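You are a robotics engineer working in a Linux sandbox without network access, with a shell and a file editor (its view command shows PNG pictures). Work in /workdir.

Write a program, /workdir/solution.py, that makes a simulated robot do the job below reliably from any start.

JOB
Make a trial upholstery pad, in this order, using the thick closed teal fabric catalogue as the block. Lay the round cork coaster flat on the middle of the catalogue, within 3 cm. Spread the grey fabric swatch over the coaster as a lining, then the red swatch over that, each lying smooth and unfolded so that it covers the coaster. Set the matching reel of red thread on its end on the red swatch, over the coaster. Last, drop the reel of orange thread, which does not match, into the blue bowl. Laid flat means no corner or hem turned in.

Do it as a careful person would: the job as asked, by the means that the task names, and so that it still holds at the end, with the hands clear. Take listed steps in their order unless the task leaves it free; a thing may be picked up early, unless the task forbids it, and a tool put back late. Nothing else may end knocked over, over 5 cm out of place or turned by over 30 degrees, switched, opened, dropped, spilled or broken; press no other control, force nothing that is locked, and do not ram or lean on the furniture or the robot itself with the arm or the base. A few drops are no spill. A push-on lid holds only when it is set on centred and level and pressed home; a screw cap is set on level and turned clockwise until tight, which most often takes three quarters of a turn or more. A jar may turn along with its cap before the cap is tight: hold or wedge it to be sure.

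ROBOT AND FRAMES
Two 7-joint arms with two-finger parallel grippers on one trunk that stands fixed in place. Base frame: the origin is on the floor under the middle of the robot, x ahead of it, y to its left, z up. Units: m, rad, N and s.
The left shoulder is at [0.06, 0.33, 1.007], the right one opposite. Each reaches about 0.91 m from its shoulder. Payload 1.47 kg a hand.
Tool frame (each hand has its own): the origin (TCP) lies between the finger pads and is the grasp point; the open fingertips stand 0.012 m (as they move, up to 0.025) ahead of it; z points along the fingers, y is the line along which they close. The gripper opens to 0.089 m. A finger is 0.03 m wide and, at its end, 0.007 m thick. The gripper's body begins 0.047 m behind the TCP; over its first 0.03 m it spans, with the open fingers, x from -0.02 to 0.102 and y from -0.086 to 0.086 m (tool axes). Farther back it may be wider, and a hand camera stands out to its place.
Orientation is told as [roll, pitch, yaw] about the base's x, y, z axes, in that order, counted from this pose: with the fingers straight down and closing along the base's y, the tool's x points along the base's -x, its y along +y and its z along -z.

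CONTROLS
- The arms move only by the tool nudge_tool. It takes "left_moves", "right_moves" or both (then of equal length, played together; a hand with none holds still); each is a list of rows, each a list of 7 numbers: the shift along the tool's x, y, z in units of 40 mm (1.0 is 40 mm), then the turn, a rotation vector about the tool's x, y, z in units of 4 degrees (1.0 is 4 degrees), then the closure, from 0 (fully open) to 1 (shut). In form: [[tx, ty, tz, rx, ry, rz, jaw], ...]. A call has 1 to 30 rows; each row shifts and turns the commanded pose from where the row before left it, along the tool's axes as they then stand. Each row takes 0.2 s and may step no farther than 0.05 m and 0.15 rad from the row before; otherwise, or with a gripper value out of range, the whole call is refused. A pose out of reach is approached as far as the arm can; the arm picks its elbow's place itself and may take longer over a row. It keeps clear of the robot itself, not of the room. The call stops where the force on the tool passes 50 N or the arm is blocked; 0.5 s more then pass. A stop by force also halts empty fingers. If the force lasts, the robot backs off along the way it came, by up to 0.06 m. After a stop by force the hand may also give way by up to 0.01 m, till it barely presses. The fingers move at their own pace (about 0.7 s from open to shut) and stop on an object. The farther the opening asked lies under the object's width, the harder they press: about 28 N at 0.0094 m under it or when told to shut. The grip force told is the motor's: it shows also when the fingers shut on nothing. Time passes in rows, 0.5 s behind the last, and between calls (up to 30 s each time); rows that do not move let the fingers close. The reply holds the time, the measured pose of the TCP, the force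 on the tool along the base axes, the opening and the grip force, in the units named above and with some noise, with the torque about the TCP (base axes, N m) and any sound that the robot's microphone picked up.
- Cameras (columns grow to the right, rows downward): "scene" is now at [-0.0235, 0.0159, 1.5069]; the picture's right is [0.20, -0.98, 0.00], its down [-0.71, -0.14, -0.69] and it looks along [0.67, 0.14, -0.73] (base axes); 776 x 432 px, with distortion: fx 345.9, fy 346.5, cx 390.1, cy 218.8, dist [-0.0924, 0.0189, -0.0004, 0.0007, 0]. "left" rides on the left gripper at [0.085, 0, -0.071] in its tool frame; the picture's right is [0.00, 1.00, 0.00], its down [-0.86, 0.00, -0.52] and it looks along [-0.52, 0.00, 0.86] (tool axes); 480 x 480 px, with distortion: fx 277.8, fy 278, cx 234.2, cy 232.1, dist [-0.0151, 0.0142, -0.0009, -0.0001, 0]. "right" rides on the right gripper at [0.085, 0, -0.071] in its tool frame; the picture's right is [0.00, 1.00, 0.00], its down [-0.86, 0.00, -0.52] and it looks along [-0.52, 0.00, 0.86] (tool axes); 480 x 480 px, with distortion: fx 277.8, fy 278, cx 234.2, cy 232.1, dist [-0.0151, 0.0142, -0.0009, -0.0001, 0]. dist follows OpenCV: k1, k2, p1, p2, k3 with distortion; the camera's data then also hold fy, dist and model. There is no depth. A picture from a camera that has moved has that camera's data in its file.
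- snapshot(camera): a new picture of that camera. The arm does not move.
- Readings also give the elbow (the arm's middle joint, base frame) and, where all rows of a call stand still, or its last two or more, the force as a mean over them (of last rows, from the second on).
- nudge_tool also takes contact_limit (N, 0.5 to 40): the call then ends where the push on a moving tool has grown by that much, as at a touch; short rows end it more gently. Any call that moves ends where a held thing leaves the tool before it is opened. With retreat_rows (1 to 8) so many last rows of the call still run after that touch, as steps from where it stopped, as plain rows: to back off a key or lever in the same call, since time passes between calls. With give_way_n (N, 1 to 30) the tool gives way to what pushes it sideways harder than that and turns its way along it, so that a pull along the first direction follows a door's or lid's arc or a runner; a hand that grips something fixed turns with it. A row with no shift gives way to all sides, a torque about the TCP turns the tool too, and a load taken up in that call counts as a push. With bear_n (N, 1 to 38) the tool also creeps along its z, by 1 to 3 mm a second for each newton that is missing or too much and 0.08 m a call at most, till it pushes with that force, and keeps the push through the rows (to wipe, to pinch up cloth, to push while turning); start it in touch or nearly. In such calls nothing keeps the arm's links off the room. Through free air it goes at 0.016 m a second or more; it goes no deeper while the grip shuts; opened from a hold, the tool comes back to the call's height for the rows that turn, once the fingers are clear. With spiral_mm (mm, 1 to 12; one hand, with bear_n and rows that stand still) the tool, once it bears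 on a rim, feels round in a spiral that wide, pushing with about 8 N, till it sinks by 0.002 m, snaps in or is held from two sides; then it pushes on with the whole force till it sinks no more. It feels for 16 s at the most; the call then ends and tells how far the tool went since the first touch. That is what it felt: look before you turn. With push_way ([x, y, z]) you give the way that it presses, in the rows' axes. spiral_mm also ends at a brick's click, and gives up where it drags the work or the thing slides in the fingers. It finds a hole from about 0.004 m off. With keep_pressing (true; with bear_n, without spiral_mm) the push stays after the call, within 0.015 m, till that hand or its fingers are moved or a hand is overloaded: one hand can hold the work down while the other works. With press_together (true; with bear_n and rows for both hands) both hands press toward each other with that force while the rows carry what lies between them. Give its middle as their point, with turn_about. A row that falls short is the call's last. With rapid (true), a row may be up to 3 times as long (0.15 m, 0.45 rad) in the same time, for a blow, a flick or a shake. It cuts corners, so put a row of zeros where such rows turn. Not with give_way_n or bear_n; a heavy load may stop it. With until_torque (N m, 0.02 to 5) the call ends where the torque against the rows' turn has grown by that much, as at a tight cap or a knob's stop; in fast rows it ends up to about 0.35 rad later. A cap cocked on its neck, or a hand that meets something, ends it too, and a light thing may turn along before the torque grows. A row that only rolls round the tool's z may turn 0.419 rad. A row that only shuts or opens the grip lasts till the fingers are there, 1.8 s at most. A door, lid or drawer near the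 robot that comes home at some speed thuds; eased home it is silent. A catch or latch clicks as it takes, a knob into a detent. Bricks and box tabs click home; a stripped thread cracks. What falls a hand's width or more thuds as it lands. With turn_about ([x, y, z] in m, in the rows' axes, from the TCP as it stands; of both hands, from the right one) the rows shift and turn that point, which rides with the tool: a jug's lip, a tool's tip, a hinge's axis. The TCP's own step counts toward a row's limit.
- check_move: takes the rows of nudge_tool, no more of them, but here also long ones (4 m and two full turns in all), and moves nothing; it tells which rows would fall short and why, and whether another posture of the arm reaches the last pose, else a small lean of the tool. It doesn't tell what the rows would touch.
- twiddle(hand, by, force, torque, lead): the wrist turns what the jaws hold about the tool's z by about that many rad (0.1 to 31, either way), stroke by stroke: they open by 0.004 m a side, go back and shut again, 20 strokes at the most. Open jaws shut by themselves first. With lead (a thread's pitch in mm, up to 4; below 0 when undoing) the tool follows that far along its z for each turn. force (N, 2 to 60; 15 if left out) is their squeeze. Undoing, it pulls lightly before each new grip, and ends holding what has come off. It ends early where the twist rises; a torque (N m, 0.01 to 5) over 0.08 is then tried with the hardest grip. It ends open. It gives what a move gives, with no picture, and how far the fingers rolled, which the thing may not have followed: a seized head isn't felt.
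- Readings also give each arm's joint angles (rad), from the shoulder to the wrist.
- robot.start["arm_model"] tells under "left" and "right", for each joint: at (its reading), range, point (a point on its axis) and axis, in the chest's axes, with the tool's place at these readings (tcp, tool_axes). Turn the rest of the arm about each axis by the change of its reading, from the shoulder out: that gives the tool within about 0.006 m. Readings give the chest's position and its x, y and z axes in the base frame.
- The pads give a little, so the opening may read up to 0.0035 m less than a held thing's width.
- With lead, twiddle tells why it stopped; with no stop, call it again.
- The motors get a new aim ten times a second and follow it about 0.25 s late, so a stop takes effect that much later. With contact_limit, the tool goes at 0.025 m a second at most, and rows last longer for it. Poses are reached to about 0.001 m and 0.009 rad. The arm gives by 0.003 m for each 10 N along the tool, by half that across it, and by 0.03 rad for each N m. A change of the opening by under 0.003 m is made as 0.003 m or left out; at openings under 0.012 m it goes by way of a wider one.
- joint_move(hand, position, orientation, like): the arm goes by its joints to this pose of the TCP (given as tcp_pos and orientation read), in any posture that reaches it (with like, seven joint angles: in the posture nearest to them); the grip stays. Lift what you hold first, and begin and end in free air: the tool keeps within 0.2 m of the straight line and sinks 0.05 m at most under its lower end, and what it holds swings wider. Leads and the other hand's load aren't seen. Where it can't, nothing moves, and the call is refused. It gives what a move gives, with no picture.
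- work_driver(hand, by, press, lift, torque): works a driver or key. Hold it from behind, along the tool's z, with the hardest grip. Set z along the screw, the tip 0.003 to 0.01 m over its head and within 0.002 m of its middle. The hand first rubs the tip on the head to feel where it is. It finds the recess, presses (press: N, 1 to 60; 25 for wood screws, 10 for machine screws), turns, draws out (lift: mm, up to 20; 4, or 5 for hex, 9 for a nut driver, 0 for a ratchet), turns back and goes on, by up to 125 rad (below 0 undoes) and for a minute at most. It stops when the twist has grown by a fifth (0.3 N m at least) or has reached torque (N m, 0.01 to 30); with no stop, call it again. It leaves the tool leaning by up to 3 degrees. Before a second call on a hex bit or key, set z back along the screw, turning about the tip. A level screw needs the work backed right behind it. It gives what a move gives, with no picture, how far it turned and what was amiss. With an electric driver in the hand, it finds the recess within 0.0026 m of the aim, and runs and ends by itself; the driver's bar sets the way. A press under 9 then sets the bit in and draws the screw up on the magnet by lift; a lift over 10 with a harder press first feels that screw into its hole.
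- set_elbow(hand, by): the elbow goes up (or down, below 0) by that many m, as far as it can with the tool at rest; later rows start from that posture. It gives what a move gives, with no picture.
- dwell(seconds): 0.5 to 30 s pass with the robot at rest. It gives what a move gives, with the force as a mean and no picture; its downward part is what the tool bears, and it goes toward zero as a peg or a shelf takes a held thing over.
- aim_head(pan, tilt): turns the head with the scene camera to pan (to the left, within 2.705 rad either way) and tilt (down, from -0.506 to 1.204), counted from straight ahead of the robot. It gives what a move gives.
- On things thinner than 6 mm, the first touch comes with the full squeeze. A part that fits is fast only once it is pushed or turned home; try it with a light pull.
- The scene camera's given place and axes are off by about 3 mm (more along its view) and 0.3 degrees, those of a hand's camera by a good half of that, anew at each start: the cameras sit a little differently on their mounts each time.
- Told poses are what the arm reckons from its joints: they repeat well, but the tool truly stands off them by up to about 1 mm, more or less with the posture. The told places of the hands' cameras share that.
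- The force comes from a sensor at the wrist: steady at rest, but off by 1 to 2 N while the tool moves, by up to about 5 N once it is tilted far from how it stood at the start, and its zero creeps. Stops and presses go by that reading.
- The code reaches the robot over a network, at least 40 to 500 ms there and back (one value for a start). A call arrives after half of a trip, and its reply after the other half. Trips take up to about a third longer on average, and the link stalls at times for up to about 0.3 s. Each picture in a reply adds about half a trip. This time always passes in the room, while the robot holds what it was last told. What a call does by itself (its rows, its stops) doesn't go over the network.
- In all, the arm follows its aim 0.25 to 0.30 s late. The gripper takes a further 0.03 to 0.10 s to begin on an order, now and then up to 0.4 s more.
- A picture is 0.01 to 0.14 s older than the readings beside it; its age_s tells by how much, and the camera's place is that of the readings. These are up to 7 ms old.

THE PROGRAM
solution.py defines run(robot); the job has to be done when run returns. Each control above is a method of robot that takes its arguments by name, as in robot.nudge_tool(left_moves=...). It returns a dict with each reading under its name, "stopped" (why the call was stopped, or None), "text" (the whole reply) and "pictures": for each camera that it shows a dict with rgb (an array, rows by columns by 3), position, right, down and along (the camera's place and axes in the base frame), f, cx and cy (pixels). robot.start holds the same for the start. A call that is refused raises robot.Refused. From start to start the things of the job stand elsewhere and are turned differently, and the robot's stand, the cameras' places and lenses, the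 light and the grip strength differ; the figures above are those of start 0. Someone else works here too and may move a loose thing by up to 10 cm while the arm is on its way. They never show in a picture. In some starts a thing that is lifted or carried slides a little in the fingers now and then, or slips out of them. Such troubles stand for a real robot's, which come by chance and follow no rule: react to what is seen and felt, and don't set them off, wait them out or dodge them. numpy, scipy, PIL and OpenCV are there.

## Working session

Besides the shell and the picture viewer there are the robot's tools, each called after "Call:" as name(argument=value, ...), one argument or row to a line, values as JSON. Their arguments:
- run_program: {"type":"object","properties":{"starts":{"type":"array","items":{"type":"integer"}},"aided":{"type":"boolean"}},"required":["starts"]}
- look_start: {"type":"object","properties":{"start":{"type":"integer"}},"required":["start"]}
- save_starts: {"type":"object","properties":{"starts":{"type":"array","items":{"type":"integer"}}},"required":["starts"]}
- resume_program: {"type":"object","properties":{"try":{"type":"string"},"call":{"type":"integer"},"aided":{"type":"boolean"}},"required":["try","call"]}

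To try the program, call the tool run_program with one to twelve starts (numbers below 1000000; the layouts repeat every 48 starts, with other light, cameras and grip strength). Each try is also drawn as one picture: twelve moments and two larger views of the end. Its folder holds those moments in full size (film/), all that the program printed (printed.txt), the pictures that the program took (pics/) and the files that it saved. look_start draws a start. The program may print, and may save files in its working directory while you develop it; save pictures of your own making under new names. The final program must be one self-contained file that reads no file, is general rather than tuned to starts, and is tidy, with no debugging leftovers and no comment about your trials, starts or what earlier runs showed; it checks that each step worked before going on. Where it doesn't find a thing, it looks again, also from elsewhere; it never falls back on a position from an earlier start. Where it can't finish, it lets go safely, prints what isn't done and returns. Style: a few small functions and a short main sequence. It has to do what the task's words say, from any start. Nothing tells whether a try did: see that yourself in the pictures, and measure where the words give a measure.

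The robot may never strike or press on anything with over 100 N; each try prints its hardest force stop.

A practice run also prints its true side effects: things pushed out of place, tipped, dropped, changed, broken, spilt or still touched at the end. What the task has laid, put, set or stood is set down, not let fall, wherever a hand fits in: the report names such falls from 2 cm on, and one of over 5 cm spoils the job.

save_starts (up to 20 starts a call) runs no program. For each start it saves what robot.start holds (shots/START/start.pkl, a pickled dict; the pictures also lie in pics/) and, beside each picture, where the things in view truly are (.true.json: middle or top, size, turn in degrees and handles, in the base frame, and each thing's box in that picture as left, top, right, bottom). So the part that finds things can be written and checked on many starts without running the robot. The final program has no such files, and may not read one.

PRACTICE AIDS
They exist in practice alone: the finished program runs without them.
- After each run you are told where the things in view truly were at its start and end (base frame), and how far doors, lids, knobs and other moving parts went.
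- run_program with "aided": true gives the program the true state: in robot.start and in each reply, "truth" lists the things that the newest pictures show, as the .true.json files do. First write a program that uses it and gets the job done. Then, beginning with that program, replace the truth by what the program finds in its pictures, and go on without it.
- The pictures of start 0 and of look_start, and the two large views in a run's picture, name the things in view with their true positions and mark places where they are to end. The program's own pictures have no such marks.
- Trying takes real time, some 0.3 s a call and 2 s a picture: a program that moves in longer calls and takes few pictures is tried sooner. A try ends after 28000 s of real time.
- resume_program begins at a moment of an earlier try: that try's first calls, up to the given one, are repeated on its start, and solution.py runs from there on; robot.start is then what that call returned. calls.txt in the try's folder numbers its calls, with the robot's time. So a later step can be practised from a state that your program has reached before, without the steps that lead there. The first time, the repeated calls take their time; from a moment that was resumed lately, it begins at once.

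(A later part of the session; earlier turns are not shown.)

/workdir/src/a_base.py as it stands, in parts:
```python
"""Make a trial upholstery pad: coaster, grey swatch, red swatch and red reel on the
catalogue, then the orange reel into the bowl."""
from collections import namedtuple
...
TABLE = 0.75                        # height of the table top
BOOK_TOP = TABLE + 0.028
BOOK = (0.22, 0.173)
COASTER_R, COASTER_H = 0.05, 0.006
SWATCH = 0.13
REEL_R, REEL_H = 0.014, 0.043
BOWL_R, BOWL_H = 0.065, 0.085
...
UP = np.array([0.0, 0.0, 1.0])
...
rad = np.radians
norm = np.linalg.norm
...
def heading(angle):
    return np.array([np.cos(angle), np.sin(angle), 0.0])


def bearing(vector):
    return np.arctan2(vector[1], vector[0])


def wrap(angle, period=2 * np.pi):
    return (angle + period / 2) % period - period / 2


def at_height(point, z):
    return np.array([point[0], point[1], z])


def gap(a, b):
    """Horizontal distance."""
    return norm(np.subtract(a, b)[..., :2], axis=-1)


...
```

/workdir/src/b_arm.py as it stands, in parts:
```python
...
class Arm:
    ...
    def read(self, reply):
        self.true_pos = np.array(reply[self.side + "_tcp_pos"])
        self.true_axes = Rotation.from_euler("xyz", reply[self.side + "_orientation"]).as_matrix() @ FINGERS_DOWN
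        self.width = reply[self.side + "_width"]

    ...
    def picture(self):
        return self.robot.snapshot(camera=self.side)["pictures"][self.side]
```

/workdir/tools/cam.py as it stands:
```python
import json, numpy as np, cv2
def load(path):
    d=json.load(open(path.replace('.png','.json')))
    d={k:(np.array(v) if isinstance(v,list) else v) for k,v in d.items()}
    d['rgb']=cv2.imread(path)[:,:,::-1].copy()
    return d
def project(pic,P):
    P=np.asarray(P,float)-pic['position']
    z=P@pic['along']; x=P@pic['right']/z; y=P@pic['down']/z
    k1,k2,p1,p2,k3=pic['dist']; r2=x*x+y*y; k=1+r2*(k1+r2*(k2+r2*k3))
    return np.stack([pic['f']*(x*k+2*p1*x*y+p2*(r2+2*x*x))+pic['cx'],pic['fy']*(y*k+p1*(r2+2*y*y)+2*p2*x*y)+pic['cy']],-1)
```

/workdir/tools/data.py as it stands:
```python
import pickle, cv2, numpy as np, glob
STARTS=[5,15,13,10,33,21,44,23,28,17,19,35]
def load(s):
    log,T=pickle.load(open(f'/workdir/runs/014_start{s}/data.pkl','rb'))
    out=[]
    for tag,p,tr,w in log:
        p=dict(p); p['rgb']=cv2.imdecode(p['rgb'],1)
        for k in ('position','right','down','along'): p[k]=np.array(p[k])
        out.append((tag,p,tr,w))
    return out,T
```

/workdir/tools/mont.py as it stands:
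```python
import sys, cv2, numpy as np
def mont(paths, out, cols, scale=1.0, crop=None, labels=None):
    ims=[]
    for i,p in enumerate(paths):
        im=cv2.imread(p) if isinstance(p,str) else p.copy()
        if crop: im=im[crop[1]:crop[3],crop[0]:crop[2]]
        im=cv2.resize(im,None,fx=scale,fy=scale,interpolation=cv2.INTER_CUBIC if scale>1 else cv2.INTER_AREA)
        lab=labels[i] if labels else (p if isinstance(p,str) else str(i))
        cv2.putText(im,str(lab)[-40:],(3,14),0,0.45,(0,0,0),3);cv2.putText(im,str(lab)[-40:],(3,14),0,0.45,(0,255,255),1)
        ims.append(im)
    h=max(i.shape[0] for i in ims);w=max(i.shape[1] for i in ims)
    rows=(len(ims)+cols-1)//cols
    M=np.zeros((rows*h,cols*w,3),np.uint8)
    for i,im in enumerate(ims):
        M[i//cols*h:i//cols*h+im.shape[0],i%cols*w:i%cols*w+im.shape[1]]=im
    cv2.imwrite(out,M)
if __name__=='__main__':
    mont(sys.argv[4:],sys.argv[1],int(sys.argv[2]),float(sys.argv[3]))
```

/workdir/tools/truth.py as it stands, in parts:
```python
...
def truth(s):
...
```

```bash
cd /workdir && cat > src/c_see.py <<'E'


# ---------------------------------------------------------------- seeing

# Log colour ratios (red/green, blue/green) relative to the table's wood, and their tolerances.
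TINTS = {
    "wood": [(0.01, -0.03), (0.14, 0.09)],
    "cork": [(0.08, -0.10), (0.14, 0.13)],
    "teal": [(-0.50, 0.29), (0.19, 0.14)],
    "grey": [(-0.16, 0.29), (0.11, 0.10)],
    "white": [(-0.14, 0.23), (0.12, 0.11)],
    "red": [(0.64, -0.04), (0.24, 0.20)],
    "crimson": [(0.95, 0.07), (0.30, 0.25)],
    "orange": [(0.50, -0.58), (0.22, 0.25)],
    "blue": [(-0.40, 0.50), (0.20, 0.10)],
}

# A patch of one colour at some height; outline gives the signed distance from its border.
Patch = namedtuple("Patch", "colour height outline band")
Thing = namedtuple("Thing", "name patches symmetry least_score")
Sighting = namedtuple("Sighting", "at turn score")


def disc(radius):
    return lambda x, y: np.hypot(x, y) - radius


def rectangle(length, width):
    return lambda x, y: np.maximum(abs(x) - length / 2, abs(y) - width / 2)


def corner(x, y):
    """The near left corner of the table, whose left edge runs along x."""
    return np.where(np.hypot(x, y) < 0.2, np.maximum(-x, y), np.inf)


TABLE_CORNER = Thing("table corner", [Patch("wood", 0, corner, 0.02)], 360, 0.3)
CATALOGUE = Thing("catalogue", [Patch("teal", BOOK_H - 0.004, rectangle(*BOOK), 0.02)], 180, 0.35)
COASTER = Thing("coaster", [Patch("cork", COASTER_H, disc(COASTER_R), 0.025)], 0, 0.35)
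GREY = Thing("grey swatch", [Patch("grey", 0.001, rectangle(SWATCH, SWATCH), 0.02)], 90, 0.5)
RED = Thing("red swatch", [Patch("red", 0.001, rectangle(SWATCH, SWATCH), 0.02)], 90, 0.4)
BOWL = Thing("bowl", [Patch("blue", BOWL_H, disc(BOWL_R), 0.03)], 0, 0.3)
WHITE_END = Patch("white", REEL_H, disc(REEL_R), 0.01)
RED_REEL = Thing("red reel", [WHITE_END, Patch("crimson", 0.01, disc(REEL_R), 0.012)], 0, 0.1)
ORANGE_REEL = Thing("orange reel", [Patch("orange", 0.01, disc(REEL_R), 0.012)], 0, 0.2)
REEL_HOLE = Thing("reel's hole", [Patch("spot", REEL_H, disc(0.003), 0.008)], 0, 0.2)


def blur(image, sigma):
    return cv2.GaussianBlur(image, (0, 0), sigma)


class View:
    """A picture in which things are found by laying their outlines over its colours."""

    def __init__(self, picture, opening=None):
        self.camera = picture
        level = np.log(picture["rgb"].astype(np.float32) + 8)
        smooth = blur(level, 0.7)
        colour = np.dstack([smooth[..., ::2] - smooth[..., 1:2], smooth[..., 1]])
        colour -= self.wood(colour.reshape(-1, 3)[::7])
        self.tint, self.light, self.grain = colour[..., :2], colour[..., 2], level[..., 1] - blur(level[..., 1], 2)
        self.clear = np.ones_like(self.light)
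        if opening is not None:
            self.clear[250:, abs(np.arange(self.clear.shape[1]) - picture["cx"]) > 1150 * opening] = 0
            self.clear[420:] = 0

    @staticmethod
    def wood(colours):
        """The colour of the table in this light: that of the yellower ones among the warm pixels."""
        usual = np.array([0.18, -0.3, 5.1])
        warm = colours[(abs(colours - usual) < [0.16, 0.18, 0.8]).all(axis=1)]
        if len(warm) < 500:
            return usual
        return np.median(warm[abs(warm[:, 1] - np.percentile(warm[:, 1], 20)) < 0.08], axis=0)

    def layer(self, colour):
        """How well each pixel fits a colour, from 0 to 1."""
        if colour == "spot":
            return np.clip((cv2.morphologyEx(self.light, cv2.MORPH_BLACKHAT, np.ones((15, 15))) - 0.15) / 0.4, 0, 1)
        tint = blur(self.tint, 1.2) if colour == "cork" else self.tint
        middle, tolerance = TINTS[colour]
        fit = np.clip(2.5 - 1.5 * norm((tint - middle) / tolerance, axis=2), 0, 1)
        if colour == "cork":
            fit *= np.clip(blur(abs(self.grain), 1.5) / 0.015 - 1, 0, 1)
        darkest = {"grey": -0.8, "white": -0.2}.get(colour, -2.5)
        return (fit * np.clip((self.light - darkest) / 0.2, 0, 1)).astype(np.float32)

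    def pixels(self, points):
        cam = self.camera
        rays = (points - cam["position"]) @ np.array([cam["right"], cam["down"], cam["along"]]).T
        x, y = np.moveaxis(rays[..., :2] / np.maximum(rays[..., 2:], 1e-3), -1, 0)
        k1, k2, p1, p2, k3 = cam["dist"]
        r2 = np.minimum(x * x + y * y, 3.0)
        k = 1 + r2 * (k1 + r2 * (k2 + r2 * k3))
        u = cam["f"] * (x * k + 2 * p1 * x * y + p2 * (r2 + 2 * x * x)) + cam["cx"]
        v = cam["fy"] * (y * k + p1 * (r2 + 2 * y * y) + 2 * p2 * x * y) + cam["cy"]
        return np.dstack([u, v]).clip(-9, 9999).astype(np.float32)

    def plan(self, layer, middle, reach, cell):
        """Seen from above, on the level through middle: where a colour is, and where it is not."""
        both = np.dstack([layer, 1 - layer]) * self.clear[..., None]
        pixels = self.pixels(middle + np.dstack([*grid(reach, cell), 0 * grid(reach, cell)[0]]))
        return cv2.split(cv2.remap(both, pixels, None, cv2.INTER_LINEAR))

    def match(self, thing, near, reach, turns, cell):
        """The best fit of a thing that stands on the level of near, within reach of it."""
        x, y = grid(reach, cell)
        scores = np.ones((len(turns), *x.shape)) * (np.hypot(x, y) <= reach)
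        for patch in thing.patches:
            size = 0.2 if thing.symmetry else 0.1
            u, v = grid(size, cell)
            plans = self.plan(self.layer(patch.colour), near + patch.height * UP, reach + size, cell)
            for score, turn in zip(scores, turns):
                distance = patch.outline(u * np.cos(turn) + v * np.sin(turn), v * np.cos(turn) - u * np.sin(turn))
                for plan, side in zip(plans, (-1, 1)):
                    band = np.clip(side * distance / cell + 0.5, 0, 1) * (abs(distance) < patch.band)
                    cover = cv2.matchTemplate(plan, (band / band.sum()).astype(np.float32), cv2.TM_CCORR)
                    score *= cover
        k, i, j = np.unravel_index(scores.argmax(), scores.shape)
        return Sighting(near + [x[i, j], y[i, j], 0], turns[k], scores[k, i, j])

    def find(self, thing, near, reach):
        turns = rad(np.arange(0, thing.symmetry or 1, 5))
        rough = self.match(thing, near, reach, turns, 0.005 if thing.symmetry else 0.0025)
        turns = rough.turn + rad(np.arange(-4, 5) if thing.symmetry else [0])
        fine = self.match(thing, rough.at, 0.01, turns, 0.00125)
        return fine


def grid(reach, cell):
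    steps = np.arange(-round(reach / cell), round(reach / cell) + 1) * cell
    return np.meshgrid(steps, steps, indexing="ij")
E
sed -i 's/^BOOK_TOP = TABLE + 0.028/BOOK_H = 0.028/' src/a_base.py
cat > tools/evalsee.py <<'E'
import sys,time; sys.path.insert(0,'tools')
import numpy as np
from data import load as loadrun, STARTS
from cam import load as loadpic; from truth import truth
G={}; exec(open('src/a_base.py').read()+open('src/c_see.py').read(),G); globals().update(G)
np.set_printoptions(precision=3,suppress=True,linewidth=200)
def tr(s):
    T=truth(s%48); c=lambda k:at_height(T[k]['centre'],0.75)
    out={'coaster':c('coaster'),'catalogue':c('book'),'grey swatch':c('grey'),'red swatch':c('red'),'bowl':c('bowl')}
    g=out['grey swatch']; g0=np.round(np.array([g@T['n'],g@T['t']]),3)
    out['table corner']=g-0.356*T['n']+0.421*T['t']
    out['reels']=[at_height(r['centre'],0.75) for r in T['reels']]; out['yaw']=rad(T['book']['yaw']); out['n']=T['n']
    return out
def err(th,f,T):
    if 'reel' in th.name: return min((f.at-r for r in T['reels']),key=norm)[:2]
    return (f.at-T[th.name])[:2]
ALL=[TABLE_CORNER,CATALOGUE,COASTER,GREY,RED,BOWL,RED_REEL,ORANGE_REEL]
if __name__=='__main__':
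  if sys.argv[1]=='survey':
    for s in STARTS:
        log,_=loadrun(s); T=tr(s); p=log[0][1]; v=View(p); t0=time.time(); line=''
        mid=at_height(0.6*heading(bearing(p['along'])),0.75)
        for th in ALL:
            f=v.find(th,mid,0.65); e=err(th,f,T)*1000
            line+=f' {th.name[:9]} {f.score:.2f}({e[0]:.0f},{e[1]:.0f})'
        print(s,line,round(time.time()-t0,1))
  if sys.argv[1]=='hand':
    for s in STARTS:
        log,_=loadrun(s); T=tr(s); line=''
        for tag,p,_,w in log[1:]:
            v=View(p,w)
            th={'edge':TABLE_CORNER,'coaster':COASTER,'book':CATALOGUE,'grey':GREY,'red':RED,'reel':REEL_HOLE,'bowl':BOWL}[tag]
            if tag=='reel':
                r=min(T['reels'],key=lambda r:gap(r,p['position'])); f=v.find(th,r+[0.005,0.004,0],0.02)
            else: f=v.find(th,T[th.name]+[0.03,-0.02,0],0.2)
            e=err(th,f,T)*1000
            line+=f' {tag} {f.score:.2f}({e[0]:.0f},{e[1]:.0f})'
            if tag=='edge': line+=f'{np.degrees(wrap(f.turn-bearing(T["n"]))):.0f}'
            if tag=='book': line+=f'{np.degrees(wrap(f.turn-T["yaw"],np.pi)):.0f}'
        print(s,line)
E
python3 tools/evalsee.py survey; python3 tools/evalsee.py hand
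```

```text
5  table cor 0.76(414,-3) catalogue 0.90(-3,-1) coaster 0.81(-10,-6) grey swat 0.89(-6,-1) red swatc 0.74(-7,0) bowl 0.84(-4,2) red reel 0.61(-2,-1) orange re 0.78(-1,-3) 2.0
15  table cor 0.72(478,325) catalogue 0.37(8,1) coaster 0.51(460,39) grey swat 0.41(-61,253) red swatc 0.43(7,5) bowl 0.86(7,-1) red reel 0.29(8,-2) orange re 0.72(8,-1) 2.2
13  table cor 0.91(-26,-539) catalogue 0.92(2,13) coaster 0.77(-4,9) grey swat 0.88(3,14) red swatc 0.71(2,14) bowl 0.87(3,16) red reel 0.47(3,13) orange re 0.62(1,13) 2.1
10  table cor 0.79(-46,-577) catalogue 0.87(-1,2) coaster 0.58(-10,-2) grey swat 0.91(3,3) red swatc 0.76(2,2) bowl 0.87(2,-0) red reel 0.49(1,-1) orange re 0.74(2,-2) 2.2
33  table cor 0.77(430,2) catalogue 0.89(5,0) coaster 0.72(2,-0) grey swat 0.90(3,1) red swatc 0.74(1,1) bowl 0.83(-2,5) red reel 0.37(2,2) orange re 0.74(3,1) 2.3
21  table cor 0.77(293,16) catalogue 0.92(5,4) coaster 0.61(10,10) grey swat 0.92(11,6) red swatc 0.78(8,5) bowl 0.90(3,3) red reel 0.46(4,4) orange re 0.80(9,4) 2.0
44  table cor 0.65(342,-873) catalogue 0.93(8,-2) coaster 0.57(-4,-8) grey swat 0.88(9,-2) red swatc 0.72(8,-3) bowl 0.79(1,-1) red reel 0.55(8,-3) orange re 0.79(11,-5) 2.0
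23  table cor 0.73(279,5) catalogue 0.89(-5,3) coaster 0.72(-8,-2) grey swat 0.87(-7,5) red swatc 0.73(-8,6) bowl 0.87(-8,7) red reel 0.58(-5,5) orange re 0.81(-4,4) 2.2
28  table cor 0.77(437,12) catalogue 0.88(9,4) coaster 0.64(-0,2) grey swat 0.92(10,4) red swatc 0.78(7,3) bowl 0.91(5,3) red reel 0.60(6,3) orange re 0.69(6,3) 2.1
17  table cor 0.80(292,-364) catalogue 0.86(1,3) coaster 0.76(-3,2) grey swat 0.92(4,3) red swatc 0.76(4,0) bowl 0.91(1,-2) red reel 0.54(3,-1) orange re 0.57(-1,-1) 2.2
19  table cor 0.76(423,1) catalogue 0.90(-1,0) coaster 0.62(4,-4) grey swat 0.89(-2,-1) red swatc 0.68(-3,-1) bowl 0.83(-3,6) red reel 0.49(-0,-1) orange re 0.77(2,-2) 2.2
35  table cor 0.84(292,-428) catalogue 0.89(2,2) coaster 0.71(-7,-2) grey swat 0.89(2,3) red swatc 0.69(2,1) bowl 0.89(-1,3) red reel 0.47(0,2) orange re 0.80(2,0) 2.3
5  edge 0.81(3,10)0 coaster 0.96(-1,0) book 0.91(1,-1)0 grey 0.95(0,0) red 0.81(0,-1) reel 0.92(1,-1) reel 0.94(1,-1) bowl 0.88(-1,-1)
15  edge 0.92(-8,10)-1 coaster 0.93(0,1) book 0.72(0,3)0 grey 0.96(0,3) red 0.78(0,3) reel 0.91(0,3) reel 0.90(0,4) bowl 0.91(0,2)
13  edge 0.91(1,10)0 coaster 0.95(-1,0) book 0.78(0,0)0 grey 0.96(1,3) red 0.73(0,3) reel 0.87(1,2) reel 0.82(1,2) bowl 0.97(4,0)
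10  edge 0.88(0,14)0 coaster 0.92(-1,3) book 0.92(1,4)0 grey 0.96(1,4) red 0.75(0,1) reel 0.91(0,2) reel 0.90(0,0) bowl 0.90(-1,3)
33  edge 0.89(3,9)-1 coaster 0.91(-2,-4) book 0.93(-1,-1)0 grey 0.96(-1,-3) red 0.82(-3,1) reel 0.96(-1,0) reel 0.93(-1,2) bowl 0.90(-1,2)
21  edge 0.91(4,12)-1 coaster 0.78(-1,0) book 0.94(1,1)0 grey 0.97(0,0) red 0.75(0,4) reel 0.95(1,0) reel 0.92(1,0) bowl 0.92(3,0)
44  edge 0.93(0,10)0 coaster 0.95(-1,0) book 0.90(0,0)0 grey 0.96(0,1) red 0.78(4,1) reel 0.91(3,-1) reel 0.94(3,0) bowl 0.92(3,-1)
23  edge 0.87(3,11)-1 coaster 0.93(-1,0) book 0.90(0,0)0 grey 0.96(0,1) red 0.76(2,-1) reel 0.93(1,-1) reel 0.88(1,-1) bowl 0.94(1,-1)
28  edge 0.84(3,8)0 coaster 0.95(0,-3) book 0.87(0,-4)-1 grey 0.94(0,-3) red 0.78(1,1) reel 0.92(1,2) reel 0.95(1,0) bowl 0.96(1,1)
17  edge 0.95(0,9)0 coaster 0.93(-1,-1) book 0.83(0,-1)0 grey 0.96(0,-1) red 0.77(-3,-1) reel 0.84(-1,-1) reel 0.89(-1,-1) bowl 0.90(-2,-1)
19  edge 0.84(3,10)0 coaster 0.91(0,-3) book 0.96(1,0)0 grey 0.96(1,1) red 0.73(0,1) reel 0.88(0,0) reel 0.88(0,0) bowl 0.87(0,1)
35  edge 0.91(4,14)-1 coaster 0.95(0,1) book 0.94(4,0)0 grey 0.96(2,1) red 0.77(-1,-1) reel 0.91(-1,-1) reel 0.95(-1,-1) bowl 0.92(-2,-1)
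```

```bash
cd /workdir && cat > /tmp/v.py <<'E'
import sys; sys.argv=['x','none']; exec(open('tools/evalsee.py').read())
from mont import mont
ims=[]
for s in (5,10,15,44):
    log,_=loadrun(s); T=tr(s); p=log[1][1]; v=View(p,0.0888); c=T['table corner']
    x,y=grid(0.15,0.001); px=v.pixels(c+np.dstack([-x+0.08,-y-0.05,0*x]))
    im=cv2.remap(p['rgb'],px,None,cv2.INTER_LINEAR)[:,:,::-1].copy()
    cv2.drawMarker(im,(100,230),(0,0,255),cv2.MARKER_CROSS,20)
    ims.append(im); print(s,c,p['position'])
mont(ims,'view/t.jpg',4,1.5)
E
python3 /tmp/v.py
```

```text
5 [0.49 0.46 0.75] [0.552 0.432 1.05 ]
10 [0.49 0.51 0.75] [0.55  0.479 1.05 ]
15 [-0.014  0.708  0.75 ] [0.069 0.761 1.05 ]
44 [0.49 0.56 0.75] [0.546 0.522 1.05 ]
```

View /workdir/view/t.jpg

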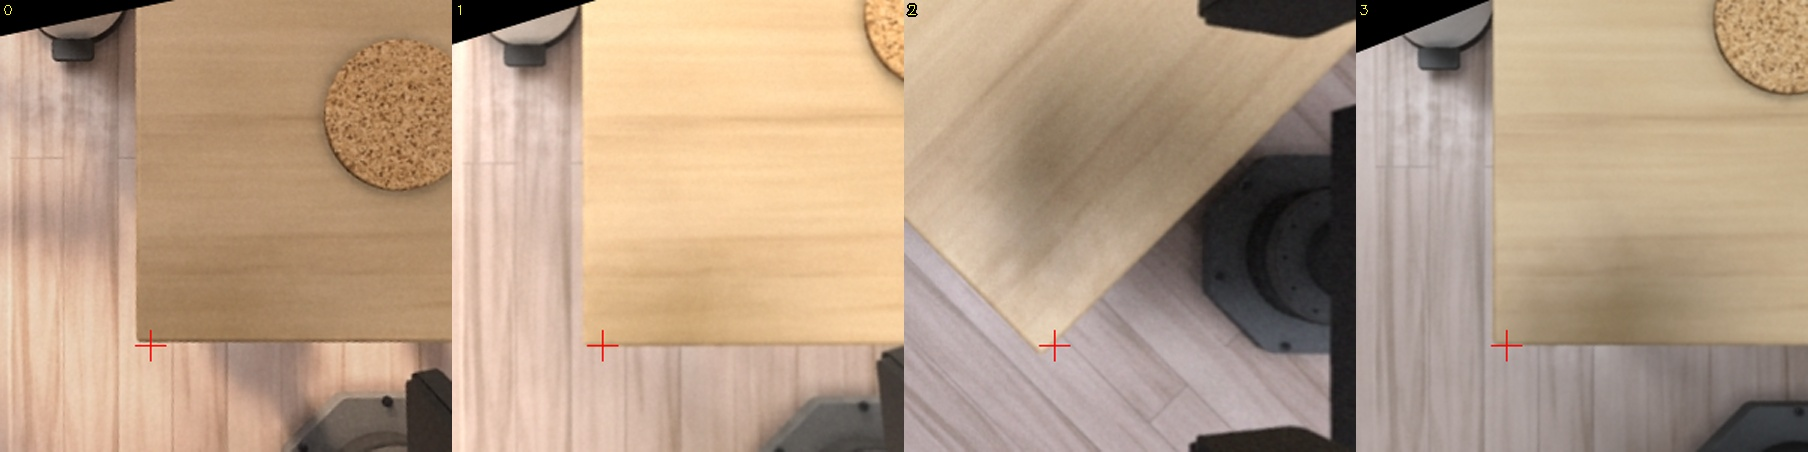

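```bash
cd /workdir && sed -i 's/0.421\*T/0.431*T/' tools/evalsee.py && cat > /tmp/v.py <<'E'
import sys; sys.argv=['x','none']; exec(open('tools/evalsee.py').read())
rows=[]
for s in range(48):
    T=tr(s); n=T['n']; t=np.array([-n[1],n[0],0]); leg=T['red swatch']-0.19*t
    for r in T['reels']:
        d=r-leg
        b=r-T['catalogue']; u=b@heading(T['yaw']); v=b@heading(T['yaw']+np.pi/2)
        rows.append((norm(d),s,d@n,d@t,gap(r,T['bowl']),rectangle(*BOOK)(u,v),gap(*T['reels']),r[0],r[1]))
rows=np.array(sorted(rows)); print(rows[:14]); print('bowl',np.sort(rows[:,4])[:8],'book',np.sort(rows[:,5])[:8],'reel',np.sort(rows[:,6])[:8]); print(rows[:,7:].min(0),rows[:,7:].max(0))
B=[];C=[]
for s in range(48):
    T=tr(s); n=T['n']; t=np.array([-n[1],n[0],0]); leg=T['red swatch']-0.19*t
    d=T['bowl']-leg; B.append((norm(d),s,d@n,d@t,*T['bowl'][:2]))
    b=T['coaster']-T['catalogue']; u=b@heading(T['yaw']); v=b@heading(T['yaw']+np.pi/2); d=T['coaster']-T['table corner']
    C.append((rectangle(*BOOK)(u,v),s,d@n,d@t))
B=np.array(sorted(B)); print(B[:5],B[:,4:].min(0),B[:,4:].max(0)); C=np.array(sorted(C)); print(C[:6],C.min(0),C.max(0))
E
python3 /tmp/v.py; ls runs/009_start0/pics runs/013_start0/pics | tr '\n' ' '
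```

```text
[[ 0.092  6.    -0.092  0.008  0.259  0.34   0.258  0.704 -0.253]
 [ 0.094 37.    -0.094  0.002  0.235  0.16   0.269  0.702 -0.259]
 [ 0.097 20.    -0.096  0.01   0.355  0.247  0.159  0.7   -0.251]
 [ 0.1   12.    -0.092  0.038  0.368  0.15   0.209  0.754 -0.273]
 [ 0.103 18.    -0.103 -0.008  0.146  0.161  0.117  0.693 -0.319]
 [ 0.105 44.    -0.097 -0.039  0.32   0.182  0.133  0.749 -0.25 ]
 [ 0.108 23.    -0.108 -0.009  0.189  0.2    0.134  0.688 -0.27 ]
 [ 0.109 22.    -0.103  0.036  0.345  0.213  0.208  0.643 -0.175]
 [ 0.11   9.    -0.108  0.02   0.2    0.122  0.128  0.638 -0.241]
 [ 0.114 39.    -0.054  0.1    0.341  0.162  0.27   0.742 -0.161]
 [ 0.114 21.    -0.1    0.055  0.15   0.145  0.217  0.696 -0.206]
 [ 0.117 34.    -0.107 -0.048  0.247  0.236  0.131  0.689 -0.359]
 [ 0.132 35.    -0.109  0.075  0.291  0.039  0.186  0.687 -0.186]
 [ 0.134  0.    -0.116  0.067  0.188  0.224  0.077  0.68  -0.194]]
bowl [0.128 0.128 0.134 0.134 0.138 0.144 0.146 0.147] book [0.028 0.039 0.039 0.039 0.057 0.057 0.058 0.06 ] reel [0.075 0.075 0.077 0.077 0.077 0.077 0.086 0.086]
[ 0.377 -0.493] [0.754 0.337]
[[ 0.184 28.    -0.174  0.06   0.622 -0.251]
 [ 0.185  8.    -0.181 -0.036  0.665 -0.297]
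 [ 0.194 21.    -0.18  -0.072  0.616 -0.333]
 [ 0.206 17.    -0.194 -0.068  0.602 -0.279]
 [ 0.244 36.    -0.233 -0.073  0.513 -0.284]] [ 0.451 -0.65 ] [0.807 0.107]
[[ 0.073 14.     0.099 -0.269]
 [ 0.081 31.     0.171 -0.271]
 [ 0.097 17.     0.191 -0.11 ]
 [ 0.1   39.     0.205 -0.208]
 [ 0.108  6.     0.183 -0.069]
 [ 0.109 20.     0.208 -0.196]] [ 0.073  0.     0.051 -0.37 ] [ 0.348 47.     0.221 -0.047]
runs/009_start0/pics: 000_left.json 000_left.png 000_right.json 000_right.png 000_scene.json 000_scene.png 007_left.json 007_left.png 009_left.json 009_left.png 018_left.json 018_left.png 021_left.json 021_left.png 022_scene.json 022_scene.png 024_left.json 024_left.png 025_right.json 025_right.png 028_left.json 028_left.png 032_left.json 032_left.png 033_right.json 033_right.png 037_left.json 037_left.png 038_right.json 038_right.png 040_left.json 040_left.png 041_right.json 041_right.png  runs/013_start0/pics: 094_right.json 094_right.png 096_right.json 096_right.png 098_right.json 098_right.png 102_right.json 102_right.png 105_right.json 105_right.png 108_right.json 108_right.png 109_right.json 109_right.png 111_right.json 111_right.png 114_right.json 114_right.png 117_right.json 117_right.png 123_right.json 123_right.png 
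```

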